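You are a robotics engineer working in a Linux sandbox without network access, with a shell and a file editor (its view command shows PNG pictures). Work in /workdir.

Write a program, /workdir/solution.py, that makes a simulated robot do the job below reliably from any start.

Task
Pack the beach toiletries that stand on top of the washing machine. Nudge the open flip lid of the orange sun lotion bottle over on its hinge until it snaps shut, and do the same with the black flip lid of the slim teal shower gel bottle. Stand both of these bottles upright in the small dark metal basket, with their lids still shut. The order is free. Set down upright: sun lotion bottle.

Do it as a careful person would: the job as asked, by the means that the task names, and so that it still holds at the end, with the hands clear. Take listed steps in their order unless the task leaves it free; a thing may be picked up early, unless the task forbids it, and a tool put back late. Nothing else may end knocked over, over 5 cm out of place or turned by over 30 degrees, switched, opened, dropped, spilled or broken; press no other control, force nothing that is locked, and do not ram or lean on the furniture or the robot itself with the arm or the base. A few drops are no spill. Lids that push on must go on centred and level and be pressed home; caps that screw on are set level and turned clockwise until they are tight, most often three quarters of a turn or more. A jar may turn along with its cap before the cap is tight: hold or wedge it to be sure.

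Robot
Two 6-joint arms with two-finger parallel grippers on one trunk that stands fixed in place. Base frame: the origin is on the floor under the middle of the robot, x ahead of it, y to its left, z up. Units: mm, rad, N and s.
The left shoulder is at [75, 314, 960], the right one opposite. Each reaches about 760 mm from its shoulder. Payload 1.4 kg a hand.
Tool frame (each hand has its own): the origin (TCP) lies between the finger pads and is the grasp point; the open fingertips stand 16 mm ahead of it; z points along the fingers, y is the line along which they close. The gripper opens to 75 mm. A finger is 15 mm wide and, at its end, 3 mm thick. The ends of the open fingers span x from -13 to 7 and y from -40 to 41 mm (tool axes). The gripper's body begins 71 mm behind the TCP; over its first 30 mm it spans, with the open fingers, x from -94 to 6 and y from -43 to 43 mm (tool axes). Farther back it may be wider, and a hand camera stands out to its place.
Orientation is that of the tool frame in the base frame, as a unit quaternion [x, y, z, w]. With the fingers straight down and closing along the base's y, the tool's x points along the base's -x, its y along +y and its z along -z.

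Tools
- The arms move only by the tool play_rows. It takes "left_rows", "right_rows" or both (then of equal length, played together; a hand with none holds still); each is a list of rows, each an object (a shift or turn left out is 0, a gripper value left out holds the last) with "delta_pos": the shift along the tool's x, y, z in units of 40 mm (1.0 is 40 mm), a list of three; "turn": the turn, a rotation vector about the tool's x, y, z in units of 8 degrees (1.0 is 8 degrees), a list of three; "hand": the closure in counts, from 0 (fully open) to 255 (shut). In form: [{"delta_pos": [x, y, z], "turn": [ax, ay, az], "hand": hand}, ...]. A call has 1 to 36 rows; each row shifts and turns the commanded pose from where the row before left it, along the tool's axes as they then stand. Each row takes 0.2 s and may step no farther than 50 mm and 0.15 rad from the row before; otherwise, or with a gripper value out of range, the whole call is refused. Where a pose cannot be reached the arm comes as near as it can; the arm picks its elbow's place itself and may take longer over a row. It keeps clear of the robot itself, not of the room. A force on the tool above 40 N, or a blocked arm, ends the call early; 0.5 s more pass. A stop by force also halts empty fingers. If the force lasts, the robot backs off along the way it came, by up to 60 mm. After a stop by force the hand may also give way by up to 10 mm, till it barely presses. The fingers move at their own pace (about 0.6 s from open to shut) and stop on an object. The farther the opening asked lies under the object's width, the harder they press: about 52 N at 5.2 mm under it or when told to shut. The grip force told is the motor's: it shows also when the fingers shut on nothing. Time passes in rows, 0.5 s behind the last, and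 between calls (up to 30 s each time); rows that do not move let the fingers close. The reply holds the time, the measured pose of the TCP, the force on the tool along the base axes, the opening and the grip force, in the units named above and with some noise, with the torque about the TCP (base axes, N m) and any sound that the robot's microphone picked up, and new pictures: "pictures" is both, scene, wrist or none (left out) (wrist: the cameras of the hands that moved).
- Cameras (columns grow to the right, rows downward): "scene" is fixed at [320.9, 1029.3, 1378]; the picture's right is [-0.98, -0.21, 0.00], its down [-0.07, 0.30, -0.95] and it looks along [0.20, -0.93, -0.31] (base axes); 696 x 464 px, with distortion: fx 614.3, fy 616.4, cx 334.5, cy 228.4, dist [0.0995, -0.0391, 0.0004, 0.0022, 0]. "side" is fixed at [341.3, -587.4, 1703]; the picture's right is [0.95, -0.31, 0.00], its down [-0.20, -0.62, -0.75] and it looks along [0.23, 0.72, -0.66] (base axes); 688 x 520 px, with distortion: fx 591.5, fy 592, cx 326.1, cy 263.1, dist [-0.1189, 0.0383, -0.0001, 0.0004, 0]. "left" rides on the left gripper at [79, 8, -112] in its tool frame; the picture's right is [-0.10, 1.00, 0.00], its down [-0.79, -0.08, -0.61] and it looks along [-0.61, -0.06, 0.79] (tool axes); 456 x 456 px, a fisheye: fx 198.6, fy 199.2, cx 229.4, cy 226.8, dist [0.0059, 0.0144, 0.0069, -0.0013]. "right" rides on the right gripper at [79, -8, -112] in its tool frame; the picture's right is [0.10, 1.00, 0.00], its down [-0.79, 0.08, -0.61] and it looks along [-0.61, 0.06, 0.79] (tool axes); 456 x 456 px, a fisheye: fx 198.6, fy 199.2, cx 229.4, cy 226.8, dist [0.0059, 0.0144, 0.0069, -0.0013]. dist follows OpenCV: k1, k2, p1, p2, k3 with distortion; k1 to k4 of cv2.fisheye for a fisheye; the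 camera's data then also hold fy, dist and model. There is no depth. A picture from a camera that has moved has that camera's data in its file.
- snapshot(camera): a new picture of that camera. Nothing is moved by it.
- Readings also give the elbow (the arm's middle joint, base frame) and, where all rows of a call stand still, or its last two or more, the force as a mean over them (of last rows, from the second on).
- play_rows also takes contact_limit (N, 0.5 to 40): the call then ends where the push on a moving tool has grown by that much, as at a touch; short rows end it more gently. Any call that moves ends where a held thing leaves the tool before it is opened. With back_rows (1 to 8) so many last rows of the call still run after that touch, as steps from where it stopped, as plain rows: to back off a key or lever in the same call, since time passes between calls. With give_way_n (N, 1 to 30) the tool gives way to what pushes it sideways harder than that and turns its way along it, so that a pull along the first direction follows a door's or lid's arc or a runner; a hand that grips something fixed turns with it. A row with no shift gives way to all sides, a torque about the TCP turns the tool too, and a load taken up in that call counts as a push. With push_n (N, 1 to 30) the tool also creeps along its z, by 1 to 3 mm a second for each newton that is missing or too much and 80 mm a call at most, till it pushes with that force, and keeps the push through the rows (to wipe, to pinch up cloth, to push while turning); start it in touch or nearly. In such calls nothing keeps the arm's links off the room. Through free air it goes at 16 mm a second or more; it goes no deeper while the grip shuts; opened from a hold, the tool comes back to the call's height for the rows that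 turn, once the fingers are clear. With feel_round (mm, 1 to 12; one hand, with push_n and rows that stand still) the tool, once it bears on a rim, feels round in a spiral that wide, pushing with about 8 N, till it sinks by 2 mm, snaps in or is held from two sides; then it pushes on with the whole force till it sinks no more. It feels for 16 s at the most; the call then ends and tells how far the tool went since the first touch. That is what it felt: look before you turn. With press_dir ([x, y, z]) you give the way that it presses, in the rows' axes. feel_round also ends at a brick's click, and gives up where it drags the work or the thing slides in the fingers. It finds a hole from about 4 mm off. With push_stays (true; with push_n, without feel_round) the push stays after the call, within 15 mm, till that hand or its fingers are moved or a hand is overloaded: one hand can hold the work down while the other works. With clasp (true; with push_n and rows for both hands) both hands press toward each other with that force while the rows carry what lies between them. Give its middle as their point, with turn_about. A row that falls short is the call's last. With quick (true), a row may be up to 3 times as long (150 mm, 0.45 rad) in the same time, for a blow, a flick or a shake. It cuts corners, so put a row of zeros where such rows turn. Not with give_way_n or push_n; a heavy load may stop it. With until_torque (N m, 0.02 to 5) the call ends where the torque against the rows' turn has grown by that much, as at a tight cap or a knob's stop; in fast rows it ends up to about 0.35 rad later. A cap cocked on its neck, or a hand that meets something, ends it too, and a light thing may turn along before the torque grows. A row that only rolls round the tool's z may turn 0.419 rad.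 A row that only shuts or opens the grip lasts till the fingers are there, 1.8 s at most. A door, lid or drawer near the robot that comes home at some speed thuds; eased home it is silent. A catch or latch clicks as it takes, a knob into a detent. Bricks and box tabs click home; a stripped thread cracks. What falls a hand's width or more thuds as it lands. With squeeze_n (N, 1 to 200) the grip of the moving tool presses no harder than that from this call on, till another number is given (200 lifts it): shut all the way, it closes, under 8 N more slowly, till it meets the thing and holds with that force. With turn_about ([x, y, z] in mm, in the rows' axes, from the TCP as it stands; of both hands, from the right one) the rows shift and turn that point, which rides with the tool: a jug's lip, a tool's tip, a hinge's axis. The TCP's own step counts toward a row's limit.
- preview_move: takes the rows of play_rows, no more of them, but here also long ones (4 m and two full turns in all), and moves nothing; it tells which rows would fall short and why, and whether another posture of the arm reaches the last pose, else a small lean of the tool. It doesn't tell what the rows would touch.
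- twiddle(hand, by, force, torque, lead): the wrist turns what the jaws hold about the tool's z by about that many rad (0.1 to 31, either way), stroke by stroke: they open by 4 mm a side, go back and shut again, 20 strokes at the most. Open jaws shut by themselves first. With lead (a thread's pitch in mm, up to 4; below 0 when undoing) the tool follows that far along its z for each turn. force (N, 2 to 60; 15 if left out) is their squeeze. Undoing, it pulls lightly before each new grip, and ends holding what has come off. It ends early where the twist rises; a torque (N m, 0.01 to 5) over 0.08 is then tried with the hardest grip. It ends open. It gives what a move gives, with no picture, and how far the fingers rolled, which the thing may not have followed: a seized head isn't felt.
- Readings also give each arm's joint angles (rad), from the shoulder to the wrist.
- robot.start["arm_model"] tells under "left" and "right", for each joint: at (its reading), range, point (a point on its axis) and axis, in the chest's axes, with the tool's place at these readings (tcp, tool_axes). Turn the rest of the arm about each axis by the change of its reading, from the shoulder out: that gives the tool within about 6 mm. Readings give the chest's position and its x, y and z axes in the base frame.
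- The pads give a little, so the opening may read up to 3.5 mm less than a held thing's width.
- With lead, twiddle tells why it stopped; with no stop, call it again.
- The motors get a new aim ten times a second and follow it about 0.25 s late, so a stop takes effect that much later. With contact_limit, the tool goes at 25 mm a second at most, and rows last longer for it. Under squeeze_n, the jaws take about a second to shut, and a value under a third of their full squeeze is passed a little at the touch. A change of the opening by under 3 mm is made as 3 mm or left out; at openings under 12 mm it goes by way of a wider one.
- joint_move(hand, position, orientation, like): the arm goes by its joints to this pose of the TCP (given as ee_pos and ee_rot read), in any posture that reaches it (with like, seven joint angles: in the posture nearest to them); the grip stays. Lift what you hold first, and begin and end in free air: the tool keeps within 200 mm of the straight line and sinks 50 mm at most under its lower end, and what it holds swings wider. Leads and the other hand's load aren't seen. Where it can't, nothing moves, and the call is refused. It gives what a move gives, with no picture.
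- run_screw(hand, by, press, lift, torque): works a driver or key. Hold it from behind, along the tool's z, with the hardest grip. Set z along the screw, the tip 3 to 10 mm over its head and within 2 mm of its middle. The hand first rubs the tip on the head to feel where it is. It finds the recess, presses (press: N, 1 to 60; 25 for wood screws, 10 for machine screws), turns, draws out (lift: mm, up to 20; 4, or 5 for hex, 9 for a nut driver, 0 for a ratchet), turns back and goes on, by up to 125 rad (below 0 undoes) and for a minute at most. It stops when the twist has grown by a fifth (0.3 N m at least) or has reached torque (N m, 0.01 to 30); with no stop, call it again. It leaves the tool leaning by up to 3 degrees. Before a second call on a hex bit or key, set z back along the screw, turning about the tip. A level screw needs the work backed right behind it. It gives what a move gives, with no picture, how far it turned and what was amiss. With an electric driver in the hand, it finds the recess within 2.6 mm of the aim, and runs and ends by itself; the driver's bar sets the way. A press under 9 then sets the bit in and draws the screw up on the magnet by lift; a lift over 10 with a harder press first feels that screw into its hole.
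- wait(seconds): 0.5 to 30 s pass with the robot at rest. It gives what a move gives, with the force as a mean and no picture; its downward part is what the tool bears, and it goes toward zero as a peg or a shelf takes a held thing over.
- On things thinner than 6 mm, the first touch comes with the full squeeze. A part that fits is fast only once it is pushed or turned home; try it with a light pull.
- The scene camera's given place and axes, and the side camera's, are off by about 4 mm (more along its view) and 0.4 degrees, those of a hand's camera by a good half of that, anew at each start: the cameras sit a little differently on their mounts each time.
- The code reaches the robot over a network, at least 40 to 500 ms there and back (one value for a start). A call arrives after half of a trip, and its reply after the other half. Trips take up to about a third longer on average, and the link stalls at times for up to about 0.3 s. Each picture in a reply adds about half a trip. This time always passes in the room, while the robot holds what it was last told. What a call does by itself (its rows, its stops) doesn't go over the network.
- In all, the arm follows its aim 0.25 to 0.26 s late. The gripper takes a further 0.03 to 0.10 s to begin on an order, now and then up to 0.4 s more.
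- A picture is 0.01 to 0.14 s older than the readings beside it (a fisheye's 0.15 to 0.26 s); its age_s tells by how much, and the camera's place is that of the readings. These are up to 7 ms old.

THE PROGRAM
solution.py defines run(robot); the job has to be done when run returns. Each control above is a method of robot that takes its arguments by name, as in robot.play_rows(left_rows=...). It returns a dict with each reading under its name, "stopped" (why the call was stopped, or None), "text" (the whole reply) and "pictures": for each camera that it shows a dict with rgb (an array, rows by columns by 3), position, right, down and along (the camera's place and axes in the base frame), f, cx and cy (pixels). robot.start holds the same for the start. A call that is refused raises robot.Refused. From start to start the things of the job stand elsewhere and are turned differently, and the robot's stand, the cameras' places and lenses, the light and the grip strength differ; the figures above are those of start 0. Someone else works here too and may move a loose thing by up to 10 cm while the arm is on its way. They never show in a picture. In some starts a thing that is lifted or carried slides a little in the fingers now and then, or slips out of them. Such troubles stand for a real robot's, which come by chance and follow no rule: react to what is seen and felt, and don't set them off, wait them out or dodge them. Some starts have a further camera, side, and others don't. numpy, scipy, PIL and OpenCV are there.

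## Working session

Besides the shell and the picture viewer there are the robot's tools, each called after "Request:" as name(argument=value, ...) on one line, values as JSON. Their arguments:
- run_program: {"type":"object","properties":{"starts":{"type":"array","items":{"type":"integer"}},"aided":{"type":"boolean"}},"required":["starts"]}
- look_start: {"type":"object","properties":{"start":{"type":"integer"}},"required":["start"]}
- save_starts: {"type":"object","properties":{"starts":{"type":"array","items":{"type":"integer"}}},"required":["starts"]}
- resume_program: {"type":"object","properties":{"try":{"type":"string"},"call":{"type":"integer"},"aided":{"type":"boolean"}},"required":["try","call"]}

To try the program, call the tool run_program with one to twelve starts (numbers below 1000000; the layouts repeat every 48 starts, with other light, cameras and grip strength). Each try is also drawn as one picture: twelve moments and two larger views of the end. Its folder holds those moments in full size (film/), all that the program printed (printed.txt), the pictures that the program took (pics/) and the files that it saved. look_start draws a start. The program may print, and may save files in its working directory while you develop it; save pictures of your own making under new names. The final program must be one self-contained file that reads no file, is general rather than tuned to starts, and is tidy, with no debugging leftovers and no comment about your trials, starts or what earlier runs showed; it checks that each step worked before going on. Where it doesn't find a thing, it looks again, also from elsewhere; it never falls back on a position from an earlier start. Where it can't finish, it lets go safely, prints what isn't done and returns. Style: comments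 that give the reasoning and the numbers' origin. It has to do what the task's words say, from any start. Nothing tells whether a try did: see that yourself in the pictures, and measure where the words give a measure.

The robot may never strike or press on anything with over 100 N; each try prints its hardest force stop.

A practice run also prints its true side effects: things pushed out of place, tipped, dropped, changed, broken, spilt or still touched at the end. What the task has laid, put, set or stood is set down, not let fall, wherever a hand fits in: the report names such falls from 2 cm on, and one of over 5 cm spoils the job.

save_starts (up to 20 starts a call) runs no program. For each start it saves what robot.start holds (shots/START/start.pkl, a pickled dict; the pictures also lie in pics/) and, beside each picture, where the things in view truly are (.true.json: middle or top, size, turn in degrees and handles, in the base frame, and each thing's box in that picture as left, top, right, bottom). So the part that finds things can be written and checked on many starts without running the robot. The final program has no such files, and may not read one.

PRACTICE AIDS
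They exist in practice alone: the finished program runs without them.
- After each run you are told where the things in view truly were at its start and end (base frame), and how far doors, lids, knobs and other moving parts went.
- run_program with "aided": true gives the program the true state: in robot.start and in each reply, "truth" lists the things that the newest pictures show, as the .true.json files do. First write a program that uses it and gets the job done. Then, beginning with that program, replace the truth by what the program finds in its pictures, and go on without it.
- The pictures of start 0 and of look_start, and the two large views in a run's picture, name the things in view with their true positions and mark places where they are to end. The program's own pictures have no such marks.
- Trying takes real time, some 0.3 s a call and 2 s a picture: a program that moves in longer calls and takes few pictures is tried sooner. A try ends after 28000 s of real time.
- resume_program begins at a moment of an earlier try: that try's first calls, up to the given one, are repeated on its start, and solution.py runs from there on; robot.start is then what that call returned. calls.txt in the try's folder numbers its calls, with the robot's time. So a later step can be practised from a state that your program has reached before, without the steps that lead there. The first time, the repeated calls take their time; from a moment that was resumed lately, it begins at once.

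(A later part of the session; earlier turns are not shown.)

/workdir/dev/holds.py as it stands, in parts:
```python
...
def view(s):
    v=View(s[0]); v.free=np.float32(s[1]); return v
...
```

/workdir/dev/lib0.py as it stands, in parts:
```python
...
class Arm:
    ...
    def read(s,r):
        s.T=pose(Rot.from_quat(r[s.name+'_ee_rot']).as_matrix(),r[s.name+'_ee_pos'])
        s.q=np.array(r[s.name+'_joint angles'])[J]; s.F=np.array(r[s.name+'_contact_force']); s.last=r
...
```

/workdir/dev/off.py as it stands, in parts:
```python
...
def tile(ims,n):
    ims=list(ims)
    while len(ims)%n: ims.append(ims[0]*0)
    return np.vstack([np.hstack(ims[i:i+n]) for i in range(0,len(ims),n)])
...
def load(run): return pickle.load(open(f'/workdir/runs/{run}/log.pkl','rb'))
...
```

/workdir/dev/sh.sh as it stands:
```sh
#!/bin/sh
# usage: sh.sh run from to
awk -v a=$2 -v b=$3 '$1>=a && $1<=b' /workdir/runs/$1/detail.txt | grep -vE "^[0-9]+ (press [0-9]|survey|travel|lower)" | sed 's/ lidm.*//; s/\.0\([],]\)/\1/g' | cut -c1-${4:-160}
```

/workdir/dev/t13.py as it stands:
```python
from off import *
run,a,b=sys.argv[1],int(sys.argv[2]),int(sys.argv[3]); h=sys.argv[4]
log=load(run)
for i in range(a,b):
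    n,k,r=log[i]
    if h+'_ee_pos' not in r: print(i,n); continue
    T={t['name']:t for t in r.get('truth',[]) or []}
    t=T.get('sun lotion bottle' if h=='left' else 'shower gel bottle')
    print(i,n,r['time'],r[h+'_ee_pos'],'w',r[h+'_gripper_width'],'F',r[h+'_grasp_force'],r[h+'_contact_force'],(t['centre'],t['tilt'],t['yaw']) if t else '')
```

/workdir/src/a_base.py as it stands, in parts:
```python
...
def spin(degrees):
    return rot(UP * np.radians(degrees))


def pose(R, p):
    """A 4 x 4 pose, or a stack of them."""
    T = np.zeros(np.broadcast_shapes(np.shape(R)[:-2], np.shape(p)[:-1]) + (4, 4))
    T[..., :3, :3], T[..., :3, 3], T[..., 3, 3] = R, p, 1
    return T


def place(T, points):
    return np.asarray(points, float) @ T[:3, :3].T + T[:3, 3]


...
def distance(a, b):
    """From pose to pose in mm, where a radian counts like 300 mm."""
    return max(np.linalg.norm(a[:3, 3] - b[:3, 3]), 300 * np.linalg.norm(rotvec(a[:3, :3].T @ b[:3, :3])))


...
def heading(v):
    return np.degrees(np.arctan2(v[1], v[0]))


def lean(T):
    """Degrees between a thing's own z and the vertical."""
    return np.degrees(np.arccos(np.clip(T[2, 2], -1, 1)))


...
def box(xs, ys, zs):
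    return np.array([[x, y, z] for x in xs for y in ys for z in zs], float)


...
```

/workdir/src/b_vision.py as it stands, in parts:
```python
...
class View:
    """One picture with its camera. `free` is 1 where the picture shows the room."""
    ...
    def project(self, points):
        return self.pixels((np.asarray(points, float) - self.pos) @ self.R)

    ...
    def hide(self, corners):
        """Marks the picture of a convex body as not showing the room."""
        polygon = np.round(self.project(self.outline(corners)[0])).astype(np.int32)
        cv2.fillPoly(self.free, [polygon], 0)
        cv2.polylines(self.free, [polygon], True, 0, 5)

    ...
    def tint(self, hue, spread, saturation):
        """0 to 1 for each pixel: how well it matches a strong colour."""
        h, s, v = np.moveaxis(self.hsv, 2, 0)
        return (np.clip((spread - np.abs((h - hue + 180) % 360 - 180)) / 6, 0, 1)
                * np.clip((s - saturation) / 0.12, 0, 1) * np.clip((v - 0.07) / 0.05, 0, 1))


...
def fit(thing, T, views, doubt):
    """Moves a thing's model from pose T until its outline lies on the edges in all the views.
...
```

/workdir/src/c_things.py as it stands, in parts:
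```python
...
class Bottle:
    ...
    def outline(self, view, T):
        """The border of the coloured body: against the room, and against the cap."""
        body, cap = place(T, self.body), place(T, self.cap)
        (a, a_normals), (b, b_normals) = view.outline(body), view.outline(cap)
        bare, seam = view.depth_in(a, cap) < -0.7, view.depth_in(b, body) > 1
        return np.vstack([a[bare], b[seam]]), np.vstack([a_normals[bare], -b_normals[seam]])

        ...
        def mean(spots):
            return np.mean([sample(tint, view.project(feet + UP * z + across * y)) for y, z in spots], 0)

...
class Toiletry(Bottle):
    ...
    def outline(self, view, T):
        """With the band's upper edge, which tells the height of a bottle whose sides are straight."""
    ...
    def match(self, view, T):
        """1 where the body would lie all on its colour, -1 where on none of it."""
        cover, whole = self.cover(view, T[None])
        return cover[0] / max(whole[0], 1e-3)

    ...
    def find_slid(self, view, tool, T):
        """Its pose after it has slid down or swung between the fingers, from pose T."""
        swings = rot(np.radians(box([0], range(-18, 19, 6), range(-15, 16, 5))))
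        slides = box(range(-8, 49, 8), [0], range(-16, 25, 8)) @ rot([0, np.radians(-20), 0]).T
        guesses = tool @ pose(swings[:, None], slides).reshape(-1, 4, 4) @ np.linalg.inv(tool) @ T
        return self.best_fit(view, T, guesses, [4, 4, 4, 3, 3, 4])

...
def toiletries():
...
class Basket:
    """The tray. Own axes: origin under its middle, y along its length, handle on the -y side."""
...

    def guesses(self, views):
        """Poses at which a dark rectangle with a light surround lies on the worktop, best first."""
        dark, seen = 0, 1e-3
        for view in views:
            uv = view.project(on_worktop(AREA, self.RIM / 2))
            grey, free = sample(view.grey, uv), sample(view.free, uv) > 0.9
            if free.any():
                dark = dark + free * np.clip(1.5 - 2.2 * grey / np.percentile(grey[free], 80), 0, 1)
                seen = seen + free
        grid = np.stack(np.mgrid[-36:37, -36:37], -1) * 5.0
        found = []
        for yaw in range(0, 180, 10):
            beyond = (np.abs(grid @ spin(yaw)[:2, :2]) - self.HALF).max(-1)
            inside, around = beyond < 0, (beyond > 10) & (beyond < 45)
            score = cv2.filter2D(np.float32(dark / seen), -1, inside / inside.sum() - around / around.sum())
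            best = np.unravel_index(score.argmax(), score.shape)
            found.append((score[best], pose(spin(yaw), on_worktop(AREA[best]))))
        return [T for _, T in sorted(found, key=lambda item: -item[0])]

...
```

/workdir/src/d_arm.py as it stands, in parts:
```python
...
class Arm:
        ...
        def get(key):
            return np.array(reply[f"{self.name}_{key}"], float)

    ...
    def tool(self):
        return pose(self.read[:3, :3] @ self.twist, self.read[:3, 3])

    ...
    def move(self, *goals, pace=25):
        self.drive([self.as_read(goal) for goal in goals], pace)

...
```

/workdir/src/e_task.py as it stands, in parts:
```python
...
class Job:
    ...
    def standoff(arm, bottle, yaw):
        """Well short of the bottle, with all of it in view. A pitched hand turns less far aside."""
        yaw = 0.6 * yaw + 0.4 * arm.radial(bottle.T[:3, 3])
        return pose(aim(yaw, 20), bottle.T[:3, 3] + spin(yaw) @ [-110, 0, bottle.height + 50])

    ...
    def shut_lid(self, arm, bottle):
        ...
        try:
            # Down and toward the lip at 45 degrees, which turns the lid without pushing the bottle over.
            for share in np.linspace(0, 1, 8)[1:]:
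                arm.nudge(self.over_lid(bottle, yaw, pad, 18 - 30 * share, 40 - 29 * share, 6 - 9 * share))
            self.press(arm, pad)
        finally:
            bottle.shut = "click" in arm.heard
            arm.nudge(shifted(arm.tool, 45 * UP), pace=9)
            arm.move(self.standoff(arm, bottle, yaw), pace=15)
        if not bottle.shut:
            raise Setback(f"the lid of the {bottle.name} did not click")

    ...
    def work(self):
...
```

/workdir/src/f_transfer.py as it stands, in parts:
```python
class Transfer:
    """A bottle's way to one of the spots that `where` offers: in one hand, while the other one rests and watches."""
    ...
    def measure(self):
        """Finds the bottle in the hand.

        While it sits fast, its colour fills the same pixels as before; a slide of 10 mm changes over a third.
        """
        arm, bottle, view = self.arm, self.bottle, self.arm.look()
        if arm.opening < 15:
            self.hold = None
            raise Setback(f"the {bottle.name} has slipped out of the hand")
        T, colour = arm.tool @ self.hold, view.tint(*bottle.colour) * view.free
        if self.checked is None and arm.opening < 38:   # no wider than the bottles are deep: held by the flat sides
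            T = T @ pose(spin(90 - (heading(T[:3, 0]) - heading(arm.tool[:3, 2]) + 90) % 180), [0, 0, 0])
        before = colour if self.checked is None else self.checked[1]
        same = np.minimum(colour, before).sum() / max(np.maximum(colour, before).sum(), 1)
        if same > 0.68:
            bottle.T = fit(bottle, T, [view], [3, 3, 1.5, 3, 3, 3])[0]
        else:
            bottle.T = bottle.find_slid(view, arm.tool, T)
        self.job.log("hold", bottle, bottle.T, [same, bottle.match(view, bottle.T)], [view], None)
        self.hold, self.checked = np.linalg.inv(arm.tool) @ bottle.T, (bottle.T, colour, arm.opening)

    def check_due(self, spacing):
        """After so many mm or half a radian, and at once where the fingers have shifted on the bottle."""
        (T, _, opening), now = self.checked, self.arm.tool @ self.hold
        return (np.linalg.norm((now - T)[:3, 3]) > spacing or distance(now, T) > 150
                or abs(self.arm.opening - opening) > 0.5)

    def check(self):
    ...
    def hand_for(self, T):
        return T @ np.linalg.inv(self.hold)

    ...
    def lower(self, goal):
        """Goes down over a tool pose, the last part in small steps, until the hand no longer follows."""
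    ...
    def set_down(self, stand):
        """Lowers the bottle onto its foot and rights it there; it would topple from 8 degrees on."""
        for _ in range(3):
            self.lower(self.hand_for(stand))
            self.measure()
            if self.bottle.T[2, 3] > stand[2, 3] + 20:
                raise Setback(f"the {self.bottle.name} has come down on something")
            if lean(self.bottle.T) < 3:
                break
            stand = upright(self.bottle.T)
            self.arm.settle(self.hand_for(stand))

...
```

View /workdir/dev/m1.png

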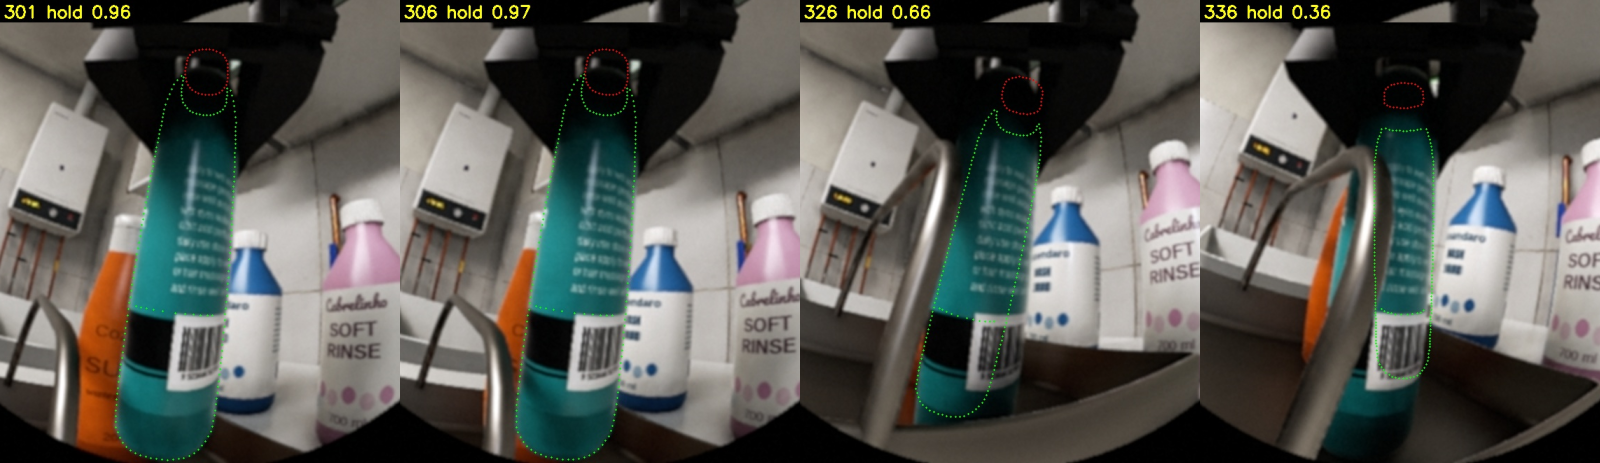

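```bash
cd /workdir/dev; cat off.py; ls; ls ../runs | tr '\n' ' '; du -sh ../runs; df -h /workdir | tail -1
```

```text
import pickle,sys,numpy as np,cv2
src=''.join(open('/workdir/src/'+f).read() for f in ['a_base.py','b_vision.py','c_things.py','d_arm.py','e_task.py','f_transfer.py'])
exec(src)
class Replay:
    def __init__(s,log): s.log=log; s.start=log[0][2]; s.i=0
    def __getattr__(s,n):
        def g(**k):
            s.i+=1
            while s.log[s.i][0]!=n: s.i+=1
            return s.log[s.i][2]
        return g
def truth_of(log,upto=None):
    T={}
    for n,k,r in log[:upto]:
        for t in r.get('truth',[]) or []: T[t['name']]=t
    return T
def survey_views(s):
    log=pickle.load(open(f'/workdir/runs/006_start{s}/log.pkl','rb')); R=Replay(log)
    arms=[Arm(R,n) for n in('left','right')]
    views=[A.look() for A in arms]
    for c in('scene','side'): views.append(View(R.snapshot(camera=c)['pictures'][c]))
    return arms,views,truth_of(log)
def tile(ims,n):
    ims=list(ims)
    while len(ims)%n: ims.append(ims[0]*0)
    return np.vstack([np.hstack(ims[i:i+n]) for i in range(0,len(ims),n)])
def crop(v,P,half,size=240,marks=()):
    P=np.array(P,float); u=v.project(P); s=half*v.f[0]/np.linalg.norm(P-v.pos); k=size/2/s
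    sg=-1 if v.fisheye else 1
    M=np.array([[sg*k,0,size/2-sg*k*u[0]],[0,sg*k,size/2-sg*k*u[1]]])
    im=cv2.warpAffine(np.ascontiguousarray(v.rgb[:,:,::-1]),M,(size,size),flags=cv2.INTER_CUBIC)
    for pts,col in marks:
        for q in v.project(pts)@M[:,:2].T+M[:,2]:
            x,y=int(round(q[0])),int(round(q[1]))
            if 0<=x<size and 0<=y<size: im[y,x]=col
    return im
STARTS=[0,1,2,3,6,8,10,13,18,20,21,30]
def load(run): return pickle.load(open(f'/workdir/runs/{run}/log.pkl','rb'))
def looks(log):
    """index and hand of every hand snapshot"""
    return [(i,k['camera']) for i,(n,k,r) in enumerate(log) if n=='snapshot' and k['camera'] in('left','right')]
def look_at(log,i,A):
    R=Replay(log); R.i=i-2; A.robot=R; return A.look()
common.py
e1.py
e2.py
e3.py
e4.py
e5.py
e6.py
e7.py
holds
holds.py
lay.py
lib0.py
m1.png
m2.png
m_g.png
m_o.png
mont.py
obs
obs.py
off.py
rec.py
run1.py
sh.sh
shapefit.py
sum.py
summ.py
sv.pkl
t1.py
t10.py
t11.py
t12.py
t13.py
t14.py
t15.py
t16.py
t17.py
t18.py
t19.py
t2.py
t20.out
t20.py
t21.py
t22.py
t23.py
t24.py
t25.py
t26.py
t27.py
t28.py
t29.py
t3.py
t4.py
t5.py
t6.py
t7.py
t8.py
t9.py
vis.py
z1.py
z2.py
z3.py
z4.py
z5.py
z6.py
z7.py
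003_start4 004_start4 005_start4 006_start0 006_start1 006_start10 006_start13 006_start18 006_start2 006_start20 006_start21 006_start3 006_start30 006_start6 006_start8 007_start0 008_start0 009_start0 010_start0 011_start0 012_start3 013_start1 013_start14 013_start16 013_start27 013_start29 013_start5 014_start1 014_start16 015_start0 016_start0 017_start0 018_start3 019_start3 020_start1 020_start3 021_start0 021_start2 021_start3 021_start4 021_start5 021_start7 022_start0 022_start3 022_start4 023_start0 023_start3 024_start13 024_start18 024_start25 024_start6 024_start8 024_start9 025_start1 025_start10 025_start11 025_start12 025_start18 025_start8 2.9G	../runs
/dev/vda        252G  5.5G   76G   7% /
```

```bash
cd /workdir; cp -r src src_025; cd dev; cat > dump_holds.py <<'E'
# replays tries with the code they ran with, and saves the state at each in-hand measure
import sys,pickle,os,copy,numpy as np
srcdir=sys.argv[1]
exec(''.join(open(f'/workdir/{srcdir}/'+f).read() for f in sorted(os.listdir('/workdir/'+srcdir)) if f.endswith('.py')))
class End(BaseException): pass
class Replay:
    class Refused(Exception): pass
    def __init__(s,log): s.log=log; s.start=log[0][2]; s.i=0; s.truth={}
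    def __getattr__(s,n):
        def g(**k):
            s.i+=1
            if s.i>=len(s.log) or s.log[s.i][0]!=n: raise End(f'diverged at {s.i}/{len(s.log)}')
            r=s.log[s.i][2]
            for t in r.get('truth',[]) or []: s.truth[t['name']]=t
            return r
        return g
Job.log=lambda *a:None
orig=Transfer.measure
for run in sys.argv[2:]:
    log=pickle.load(open(f'/workdir/runs/{run}/log.pkl','rb')); R=Replay(log); out=[]
    def m(self):
        pre=dict(hold=self.hold,checked=self.checked,basket=self.basket.T.copy(),name=self.bottle.name,run=run,others=[b.T for b in self.job.bottles if b is not self.bottle])
        lk=self.arm.look; got=[]
        self.arm.look=lambda:(got.append(lk()),got[-1])[1]
        try: orig(self)
        finally:
            del self.arm.look
            v=got[0]; p=R.log[R.i][2]['pictures'][self.arm.name]
            pre.update(i=R.i,pic=p,R=v.R,pos=v.pos,free=v.free.astype(np.uint8),tool=self.arm.tool,opening=self.arm.opening,T=self.bottle.T,truth=R.truth.get(self.bottle.name))
            pre['checked']=None if pre['checked'] is None else pre['checked'][2]
            out.append(pre)
    Transfer.measure=m
    try: Job(R).work()
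    except End as e: print(run,e)
    print(run,len(out),R.i,len(log),flush=True)
    os.makedirs('h2',exist_ok=True); pickle.dump(out,open(f'h2/{run}.pkl','wb'))
E
export OMP_NUM_THREADS=1 OPENBLAS_NUM_THREADS=1
(time python3 dump_holds.py src_025 025_start1 025_start18 025_start11 > d1.out 2>&1 &  python3 dump_holds.py src_025 025_start8 025_start10 025_start12 > d2.out 2>&1; wait); cat d1.out d2.out | grep -v Setback
```

```text
025_start1 26 368 369
025_start18 22 350 351
025_start11 24 387 388
025_start8 26 417 418
025_start10 19 344 345
025_start12 21 347 348
real	1m14.223s
user	1m10.143s
sys	0m2.943s
```

Request:
save_starts(starts=[48,49,50,51,100,101,1000,1001,5002,77777])

```text
shots/48: start.pkl, pics/000_scene.true.json, pics/000_right.true.json, pics/000_left.true.json, pics/000_side.true.json
shots/49: start.pkl, pics/000_scene.true.json, pics/000_right.true.json, pics/000_left.true.json, pics/000_side.true.json
shots/50: start.pkl, pics/000_scene.true.json, pics/000_right.true.json, pics/000_left.true.json, pics/000_side.true.json
shots/51: start.pkl, pics/000_scene.true.json, pics/000_right.true.json, pics/000_left.true.json, pics/000_side.true.json
shots/100: start.pkl, pics/000_scene.true.json, pics/000_right.true.json, pics/000_left.true.json, pics/000_side.true.json
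shots/101: start.pkl, pics/000_scene.true.json, pics/000_right.true.json, pics/000_left.true.json, pics/000_side.true.json
shots/1000: start.pkl, pics/000_scene.true.json, pics/000_right.true.json, pics/000_left.true.json, pics/000_side.true.json
shots/1001: start.pkl, pics/000_scene.true.json, pics/000_right.true.json, pics/000_left.true.json, pics/000_side.true.json
shots/5002: start.pkl, pics/000_scene.true.json, pics/000_right.true.json, pics/000_left.true.json, pics/000_side.true.json
shots/77777: start.pkl, pics/000_scene.true.json, pics/000_right.true.json, pics/000_left.true.json, pics/000_side.true.json
```

```bash
cd /workdir; python3 - <<'E'
import re
p='src/c_things.py'; s=open(p).read()
s=s.replace('''    def guesses(self, views):
        """Poses at which a dark''','''    def hide_before(self, view, point):
        """Marks where the wire or a wall, give or take 6 mm, may hide what stands at a point."""
        for spot in self.skin:
            part = place(self.T, spot + box((-9, 9), (-9, 9), (-9 if spot[2] > self.RIM else -self.RIM, 9)))
            if np.linalg.norm((part.mean(0) - view.pos)[:2]) < np.linalg.norm((point - view.pos)[:2]):
                view.hide(part)

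    def guesses(self, views):
        """Poses at which a dark''')
open(p,'w').write(s)
E
cd dev; cat > b2.py <<'E'
from off import *
import glob
B={b.name:b for b in toiletries()}; K=Basket(); ims=[]
for f in sorted(glob.glob('h2/*.pkl')):
    D=pickle.load(open(f,'rb')); prev=None; hold=None
    for d in D:
        b=B[d['name']]; v=View(d['pic']); v.R,v.pos,v.free=d['R'],d['pos'],d['free'].astype(np.float32)
        if d['opening']<15: continue
        if d['checked'] is None: prev=None; hold=np.linalg.inv(d['tool'])@d['T']
        T0=d['tool']@hold; K.T=d['basket']; full=(v.tint(*b.colour)*v.free).sum()
        K.hide_before(v,T0[:3,3])
        colour=v.tint(*b.colour); pc,pf=(colour,v.free) if prev is None else prev
        both=v.free*pf
        same=((np.minimum(colour,pc)*both).sum()+300)/((np.maximum(colour,pc)*both).sum()+300)
        T=fit(b,T0,[v],[3,3,1.5,3,3,3])[0] if same>0.68 else b.find_slid(v,d['tool'],T0)
        t=d['truth']; e=lambda T:np.round(place(T,[0,0,b.height/2])-t['centre']).astype(int)
        vis=(colour*v.free).sum()/full
        if vis<0.9 or same<0.75 or distance(T,d['T'])>4:
            print(d['run'][4:],d['i'],b.name[:3],f"vis {vis:.2f} same {same:.2f} dw {0 if d['checked'] is None else d['opening']-d['checked']:.1f} | kept {e(T0)} {lean(T0):.1f} | new {e(T)} {lean(T):.1f} m {b.match(v,T):.2f} | old {e(d['T'])} {lean(d['T']):.1f} | tilt {t['tilt']}")
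            if vis<0.7:
                im=v.rgb[:,:,::-1].copy(); im[...,2]=np.where(v.free>0,im[...,2],np.minimum(255,im[...,2].astype(int)+70))
                for q in v.project(b.outline(v,T)[0]).astype(int): cv2.circle(im,tuple(map(int,q)),1,(0,255,0),-1)
                im=np.ascontiguousarray(im[::-1,::-1][120:,80:380]); cv2.putText(im,f"{d['run'][9:]} {d['i']}",(5,20),0,0.6,(0,255,255),2); ims.append(im)
        prev=colour,v.free; hold=np.linalg.inv(d['tool'])@T
cv2.imwrite('m1.png',tile(ims[:15],5))
E
python3 b2.py
```

```text
start1 118 sun vis 1.00 same 1.00 dw 0.0 | kept [-5  3  6] 1.3 | new [-5  2  5] 1.4 m 0.62 | old [-5  3  6] 1.3 | tilt 0
start1 121 sun vis 1.00 same 0.76 dw -5.2 | kept [-4  1  6] 1.1 | new [-4 10  8] 4.1 m 0.79 | old [-4 11  9] 3.1 | tilt 0
start1 124 sun vis 1.00 same 0.83 dw -2.1 | kept [-4  6  8] 2.4 | new [-4  4  7] 0.7 m 0.78 | old [-3  4  8] 1.5 | tilt 2
start1 138 sun vis 1.00 same 0.94 dw 0.0 | kept [-4  4  9] 0.9 | new [-4  4 10] 1.4 m 0.78 | old [-4  4 10] 1.4 | tilt 1
start1 148 sun vis 1.00 same 0.92 dw 0.0 | kept [-6  3 10] 0.4 | new [-5  3 10] 0.7 m 0.80 | old [-5  3 10] 1.0 | tilt 0
start1 181 sun vis 0.95 same 0.93 dw 0.0 | kept [-4  0  9] 1.1 | new [-4  0  9] 0.8 m 0.82 | old [-4  0  9] 0.6 | tilt 1
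start1 188 sun vis 0.91 same 0.97 dw 0.0 | kept [-4  0  7] 0.9 | new [-3 -1  7] 0.7 m 0.95 | old [-3 -1  7] 0.2 | tilt 2
start1 202 sun vis 0.06 same 0.92 dw 0.0 | kept [-3  1  7] 1.5 | new [-3  1  7] 2.0 m 6.29 | old [35 25 21] 24.1 | tilt 3
start1 204 sun vis 0.07 same 0.98 dw 0.0 | kept [-3  1  7] 1.9 | new [-3  1  7] 2.0 m 5.62 | old [36 27 21] 23.2 | tilt 3
start1 214 sun vis 0.95 same 0.68 dw -0.5 | kept [-1 -2  9] 23.0 | new [-2 -2  8] 23.3 m 0.85 | old [21 15  4] 25.2 | tilt 21
start1 229 sun vis 0.10 same 0.68 dw -0.5 | kept [5 3 9] 3.8 | new [-19   2  -6] 9.0 m 12.80 | old [32 16 17] 0.3 | tilt 3
start1 315 sho vis 1.00 same 0.93 dw 0.0 | kept [-7  0 13] 1.3 | new [-7  0 13] 1.2 m 0.85 | old [-6 -1 13] 1.5 | tilt 1
start1 324 sho vis 0.90 same 0.94 dw 0.0 | kept [-6 -2 16] 1.3 | new [-6 -2 15] 1.8 m 0.95 | old [-5 -2 15] 1.6 | tilt 1
start10 115 sho vis 1.00 same 1.00 dw 0.0 | kept [-1  1 -3] 0.8 | new [ 1  1 -3] 0.7 m 0.68 | old [-1  1 -3] 0.8 | tilt 0
start10 123 sho vis 1.00 same 0.95 dw 0.0 | kept [ 1  1 -2] 1.3 | new [ 2  0 -3] 1.8 m 0.73 | old [ 1  1 -2] 1.5 | tilt 1
start10 202 sho vis 0.84 same 0.95 dw 0.0 | kept [ 4  2 -3] 1.3 | new [ 4  2 -3] 0.8 m 0.95 | old [ 4  3 -3] 0.4 | tilt 4
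start10 296 sun vis 1.00 same 0.91 dw 0.0 | kept [-16   3  16] 2.2 | new [-16   5  16] 2.9 m 0.67 | old [-16   5  16] 3.0 | tilt 3
start10 307 sun vis 0.97 same 0.93 dw 0.0 | kept [-15   3  17] 0.7 | new [-16   3  17] 0.3 m 0.69 | old [-16   3  17] 0.3 | tilt 1
start10 332 sun vis 0.71 same 0.94 dw 0.0 | kept [-16   3  17] 1.7 | new [-16   3  16] 1.9 m 1.11 | old [-16   3  16] 1.5 | tilt 1
start11 123 sho vis 1.00 same 1.00 dw 0.0 | kept [ 5 -6 -7] 0.9 | new [ 6 -6 -8] 0.7 m 0.76 | old [ 5 -6 -7] 0.9 | tilt 1
start11 131 sho vis 1.00 same 0.47 dw -1.3 | kept [ 5 -1 10] 0.7 | new [ 8 -5 -7] 1.3 m 0.89 | old [ 8 -6 -8] 1.5 | tilt 1
start11 133 sho vis 1.00 same 0.98 dw 0.0 | kept [ 8 -5 -7] 1.3 | new [ 8 -5 -7] 1.4 m 0.88 | old [ 8 -6 -8] 1.5 | tilt 1
start11 142 sho vis 1.00 same 0.95 dw 0.0 | kept [ 7 -5 -7] 0.4 | new [ 7 -5 -7] 0.5 m 0.85 | old [ 7 -6 -7] 0.5 | tilt 2
start11 154 sho vis 1.00 same 0.95 dw 0.0 | kept [ 7 -5 -8] 0.7 | new [ 7 -5 -8] 0.7 m 0.84 | old [ 7 -5 -8] 0.7 | tilt 3
start11 194 sho vis 1.00 same 1.00 dw 0.0 | kept [ 3 -7 -7] 0.9 | new [ 3 -7 -8] 0.9 m 0.80 | old [ 3 -7 -7] 0.9 | tilt 1
start11 265 sho vis 0.91 same 0.95 dw 0.0 | kept [  5 -11  -5] 1.0 | new [  5 -10  -5] 0.2 m 0.99 | old [  5 -10  -5] 0.8 | tilt 1
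start11 319 sun vis 1.00 same 0.99 dw 0.0 | kept [ 9  1 -4] 0.5 | new [ 8  1 -4] 0.3 m 0.95 | old [ 8  1 -4] 0.3 | tilt 1
start11 325 sun vis 1.00 same 0.98 dw 0.0 | kept [ 7 -1 -5] 0.5 | new [ 8 -1 -5] 0.2 m 0.94 | old [ 8 -1 -5] 0.2 | tilt 1
start11 332 sun vis 1.00 same 0.95 dw 0.0 | kept [ 8 -1 -4] 0.5 | new [ 7  0 -4] 0.6 m 0.93 | old [ 7  0 -4] 0.5 | tilt 2
start11 339 sun vis 0.95 same 0.93 dw 0.0 | kept [ 6 -1 -4] 0.6 | new [ 6 -2 -5] 0.6 m 0.98 | old [ 6 -2 -5] 0.9 | tilt 1
start11 346 sun vis 0.97 same 0.93 dw 0.0 | kept [ 4 -1 -4] 0.5 | new [ 5 -2 -4] 1.4 m 0.99 | old [ 5 -1 -3] 1.7 | tilt 1
start11 353 sun vis 1.00 same 0.95 dw 0.0 | kept [ 3 -2 -4] 0.4 | new [ 3 -2 -2] 0.8 m 0.95 | old [ 3 -1 -3] 0.8 | tilt 1
start11 358 sun vis 1.00 same 0.96 dw 0.0 | kept [ 2 -1 -2] 0.4 | new [ 2 -1 -2] 0.3 m 0.94 | old [ 2 -1 -2] 0.5 | tilt 2
start11 375 sun vis 0.93 same 0.94 dw 0.0 | kept [ 3  2 -2] 1.1 | new [ 3  2 -2] 1.4 m 1.00 | old [ 4  2 -2] 1.5 | tilt 3
start12 185 sho vis 0.81 same 0.96 dw 0.0 | kept [-7  1 16] 1.5 | new [-7  0 16] 2.1 m 0.98 | old [-7  0 16] 1.8 | tilt 2
start12 226 sun vis 1.00 same 1.00 dw 0.0 | kept [-1  7  2] 0.7 | new [-1  6  2] 1.0 m 0.72 | old [-1  7  2] 0.7 | tilt 1
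start12 235 sun vis 1.00 same 0.93 dw 0.0 | kept [-1  7  2] 0.5 | new [-1  6  2] 0.8 m 0.74 | old [-1  7  2] 0.6 | tilt 0
start12 335 sun vis 0.33 same 0.89 dw 0.0 | kept [-4  2  6] 1.8 | new [-5  2  6] 2.1 m 2.01 | old [-5  2  6] 1.9 | tilt 3
start18 175 sun vis 0.80 same 0.93 dw 0.0 | kept [-2  0  7] 0.1 | new [-1 -1  7] 0.3 m 1.14 | old [-1  0  7] 1.1 | tilt 0
start18 180 sun vis 0.76 same 0.97 dw 0.0 | kept [-1 -1  7] 0.7 | new [-1 -1  7] 0.8 m 1.17 | old [-1 -1  7] 0.7 | tilt 1
start18 196 sun vis 0.65 same 0.85 dw 0.0 | kept [-1  2  5] 2.4 | new [-2  2  5] 2.9 m 1.61 | old [-1  2  5] 0.8 | tilt 2
start18 295 sho vis 0.89 same 0.96 dw 0.0 | kept [ 2  5 12] 0.8 | new [ 1  5 13] 1.3 m 0.80 | old [ 1  4 13] 0.7 | tilt 2
start18 306 sho vis 0.88 same 0.98 dw 0.0 | kept [ 1  5 12] 0.7 | new [ 1  5 12] 0.9 m 0.78 | old [ 1  5 12] 0.9 | tilt 4
start18 326 sho vis 0.31 same 0.86 dw 0.0 | kept [ 2  5 12] 1.5 | new [ 2  4 12] 1.7 m 1.57 | old [18 28 11] 10.9 | tilt 4
start18 336 sho vis 0.11 same 0.65 dw 0.0 | kept [ 2  6 13] 10.0 | new [ 2  6 13] 10.3 m 3.37 | old [41 49 13] 21.3 | tilt 8
start18 338 sho vis 0.08 same 0.98 dw 0.0 | kept [ 2  6 13] 10.3 | new [ 2  6 13] 10.3 m 4.19 | old [40 48 13] 20.4 | tilt 8
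start8 207 sun vis 0.87 same 0.92 dw 0.0 | kept [ 14   4 -22] 1.6 | new [ 13   5 -22] 1.7 m 1.01 | old [ 13   5 -22] 1.4 | tilt 3
start8 378 sho vis 0.97 same 0.95 dw 0.0 | kept [-1  1 12] 1.2 | new [-1  1 12] 1.0 m 0.83 | old [ 0  1 11] 0.7 | tilt 2
start8 405 sho vis 0.84 same 0.94 dw 0.0 | kept [-1  0 12] 1.2 | new [ 1  1 11] 0.5 m 1.08 | old [ 0  1 13] 0.6 | tilt 2
```

View /workdir/dev/m1.png

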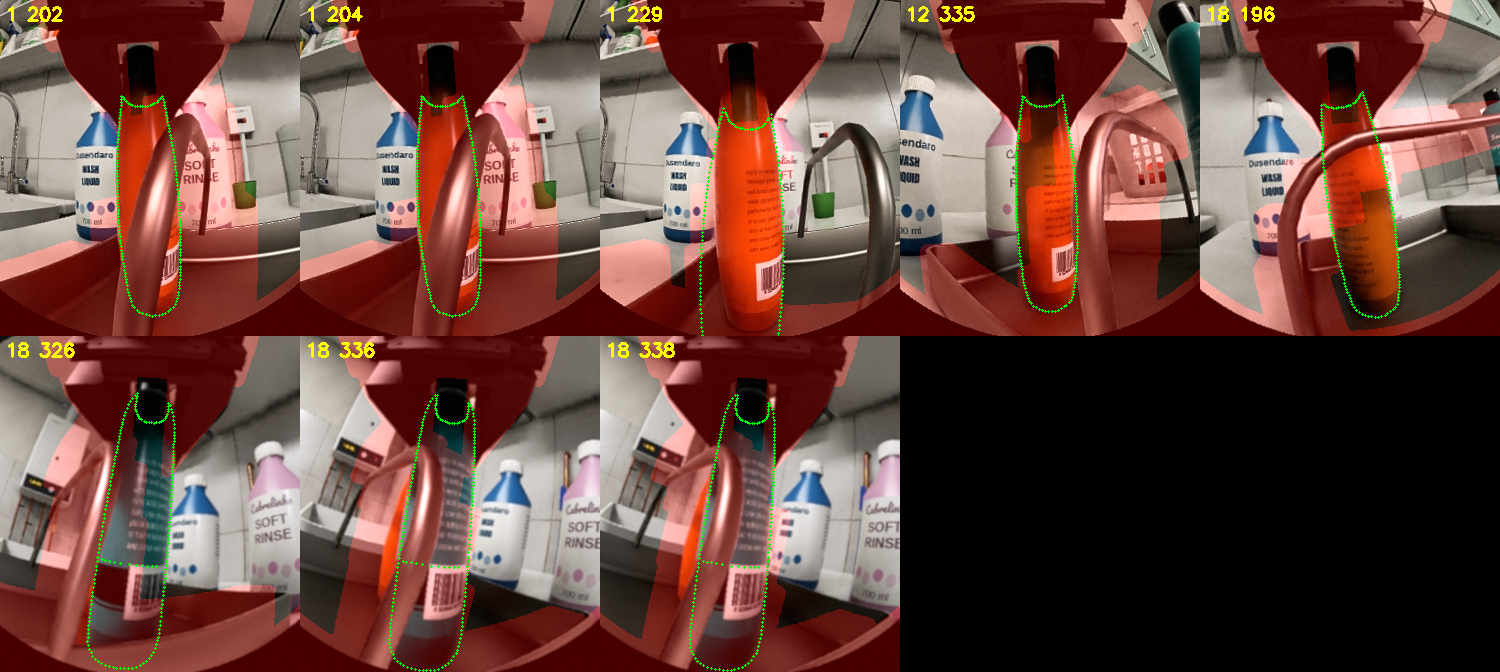

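```bash
cd /workdir; python3 - <<'E'
p='src/f_transfer.py'; s=open(p).read()
a=s.index('        T, colour = arm.tool @ self.hold, view.tint'); b=s.index('        if same > 0.68:')
s=s[:a]+'''        T, colour = arm.tool @ self.hold, view.tint(*bottle.colour)
        self.basket.hide_before(view, T[:3, 3])
        if self.checked is None and arm.opening < 38:   # no wider than the bottles are deep: held by the flat sides
            T = T @ pose(spin(90 - (heading(T[:3, 0]) - heading(arm.tool[:3, 2]) + 90) % 180), [0, 0, 0])
        before = colour if self.checked is None else self.checked[1]
        colour = np.where(view.free > 0, colour, before)
        same = np.minimum(colour, before).sum() / max(np.maximum(colour, before).sum(), 1)
'''+s[b:]
s=s.replace('''        While it sits fast, its colour fills the same pixels as before; a slide of 10 mm changes over a third.
''','''        While it sits fast, its colour fills the same pixels as before; a slide of 10 mm changes over a third.
        What the basket hides counts as unchanged.
''')
s=s.replace('''            self.lower(self.hand_for(stand))
            self.measure()
            if self.bottle.T[2, 3] > stand[2, 3] + 20:
''','''            self.lower(self.hand_for(stand))
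            slid = self.fingers_shifted()   # then it lands early, and the basket may hide by how much
            self.measure()
            if self.bottle.T[2, 3] > stand[2, 3] + 20 and not slid:
''')
s=s.replace('''    def check_due(self, spacing):
        """After so many mm or half a radian, and at once where the fingers have shifted on the bottle."""
        (T, _, opening), now = self.checked, self.arm.tool @ self.hold
        return (np.linalg.norm((now - T)[:3, 3]) > spacing or distance(now, T) > 150
                or abs(self.arm.opening - opening) > 0.5)
''','''    def fingers_shifted(self):
        """Both bottles taper above the grip, so a slide shows in the opening, which is steady to 0.1 mm."""
        return abs(self.arm.opening - self.checked[2]) > 0.5

    def check_due(self, spacing):
        """After so many mm or half a radian, and at once where the fingers have shifted on the bottle."""
        T, now = self.checked[0], self.arm.tool @ self.hold
        return np.linalg.norm((now - T)[:3, 3]) > spacing or distance(now, T) > 150 or self.fingers_shifted()
''')
open(p,'w').write(s)
p='src/e_task.py'; s=open(p).read()
s=s.replace('''            arm.move(self.standoff(arm, bottle, yaw), pace=15)
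        if not''','''            arm.move(self.standoff(arm, bottle, yaw), pace=12)
        if not''')
open(p,'w').write(s)
E
./mk.sh; cd dev; sh sh.sh 025_start8 270 330 170;  python3 t13.py 025_start8 284 300 right
```

```text
271 place plan 1.00 [534, -1, 989] yaw 61
271 carry plan 17.16 [571.88, -130.36, 1036.53] [534.43, -1.2, 1036.53]
275 hold sho [642, -139, 914] sh [0.96, 0.82] err [-3, -4, 14] yaw 1 lean 0.8 true tilt 1 foot 900.0 lid -0.0 w52.3 g122 dbg23
277 watch [0.83] [0.83] 2.18
282 hold sho [600, -136, 917] sh [0.95, 0.84] err [-3, -3, 13] yaw 2 lean 0.6 true tilt 1 foot 903.0 lid -0.0 w52.3 g122 dbg24
284 watch [0.83] [0.84] 2.44
289 hold sho [565, -124, 915] sh [0.96, 0.83] err [-3, 1, 12] yaw 0 lean 0.3 true tilt 1 foot 902.0 lid -0.0 w52.0 g123 dbg25
291 watch [0.83] [0.85] 1.42
292 **  {'stopped in row 3 (right hand)': 'the held thing left the tool; the commanded pose is now the measured one'} stopped in row 3 (right hand): the held thing left t
292 trouble plan the right arm was stopped in row 3 (right hand): the held thing left the tool
299 setback plan the shower gel bottle has slipped out of the hand
306 basket bas [586, 22, 850] sh [0.49, 0.63, 0.59, 0.69] err [-4, 6] yaw -0
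311 basket bas [590, 21, 859] sh [1] err [0, 5] yaw -0
311 grasp plan 1.0 -15.0 20 0.03
315 observe sho [574, -121, 858] sh [0.75] err [4, 1, 8] yaw 180 lean 0.1 true tilt 0 foot 850.0 lid -0.0 dbg26
325 observe sho [572, -122, 859] sh [0.72] err [1, -0, 8] yaw 180 lean 0.2 true tilt 0 foot 850.0 lid -0.0 dbg27
284 snapshot
285 play_rows 432.9 [585.1, -132.4, 1037.8] w 52.3 F 31.0 [-0.6, 0.0, -2.5] ([585.0, -134.0, 988.0], 1, -99.0)
286 play_rows 434.3 [573.8, -129.4, 1043.3] w 52.3 F 30.5 [5.4, 1.2, -1.5] ([574.0, -131.0, 994.0], 1, -97.0)
287 play_rows 435.7 [567.0, -120.1, 1038.2] w 52.3 F 30.5 [5.9, 0.1, -2.2] ([568.0, -125.0, 989.0], 1, -95.0)
288 wait 437.2 [567.1, -120.1, 1038.0] w 52.0 F 30.8 [1.4, 0.4, -2.3] ([568.0, -125.0, 989.0], 1, -95.0)
289 snapshot
290 wait 439.5 [567.0, -120.0, 1038.0] w 52.0 F 30.3 [2.0, 0.2, -2.5] ([568.0, -125.0, 989.0], 1, -95.0)
291 snapshot
292 play_rows 442.7 [564.6, -101.6, 1051.6] w 7.8 F 0.0 [0.5, -0.5, -0.3] ([571.0, -118.0, 936.0], 2, -174.0)
293 wait 444.2 [564.9, -102.1, 1051.5] w 0.0 F 42.1 [-1.5, -0.6, -0.4] ([572.0, -123.0, 936.0], 1, -174.0)
294 snapshot
295 play_rows 446.5 [564.9, -102.1, 1051.5] w 74.9 F 0.0 [0.0, 0.5, -0.1] ([571.0, -122.0, 936.0], 0, -174.0)
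296 play_rows 447.9 [558.7, -109.8, 1053.7] w 74.9 F 0.0 [5.3, 1.8, 0.9] ([571.0, -122.0, 936.0], 0, -174.0)
297 play_rows 449.5 [543.1, -122.2, 1060.2] w 74.9 F 0.0 [4.2, 2.4, 0.5] ([571.0, -122.0, 936.0], 0, -174.0)
298 play_rows 451.1 [532.9, -136.3, 1067.9] w 74.9 F 0.1 [4.1, 1.0, 0.4] ([571.0, -122.0, 936.0], 0, -174.0)
299 play_rows 452.9 [514.8, -154.4, 1073.6] w 74.9 F 0.1 [4.2, 1.2, 1.2] ([571.0, -122.0, 936.0], 0, -174.0)
```

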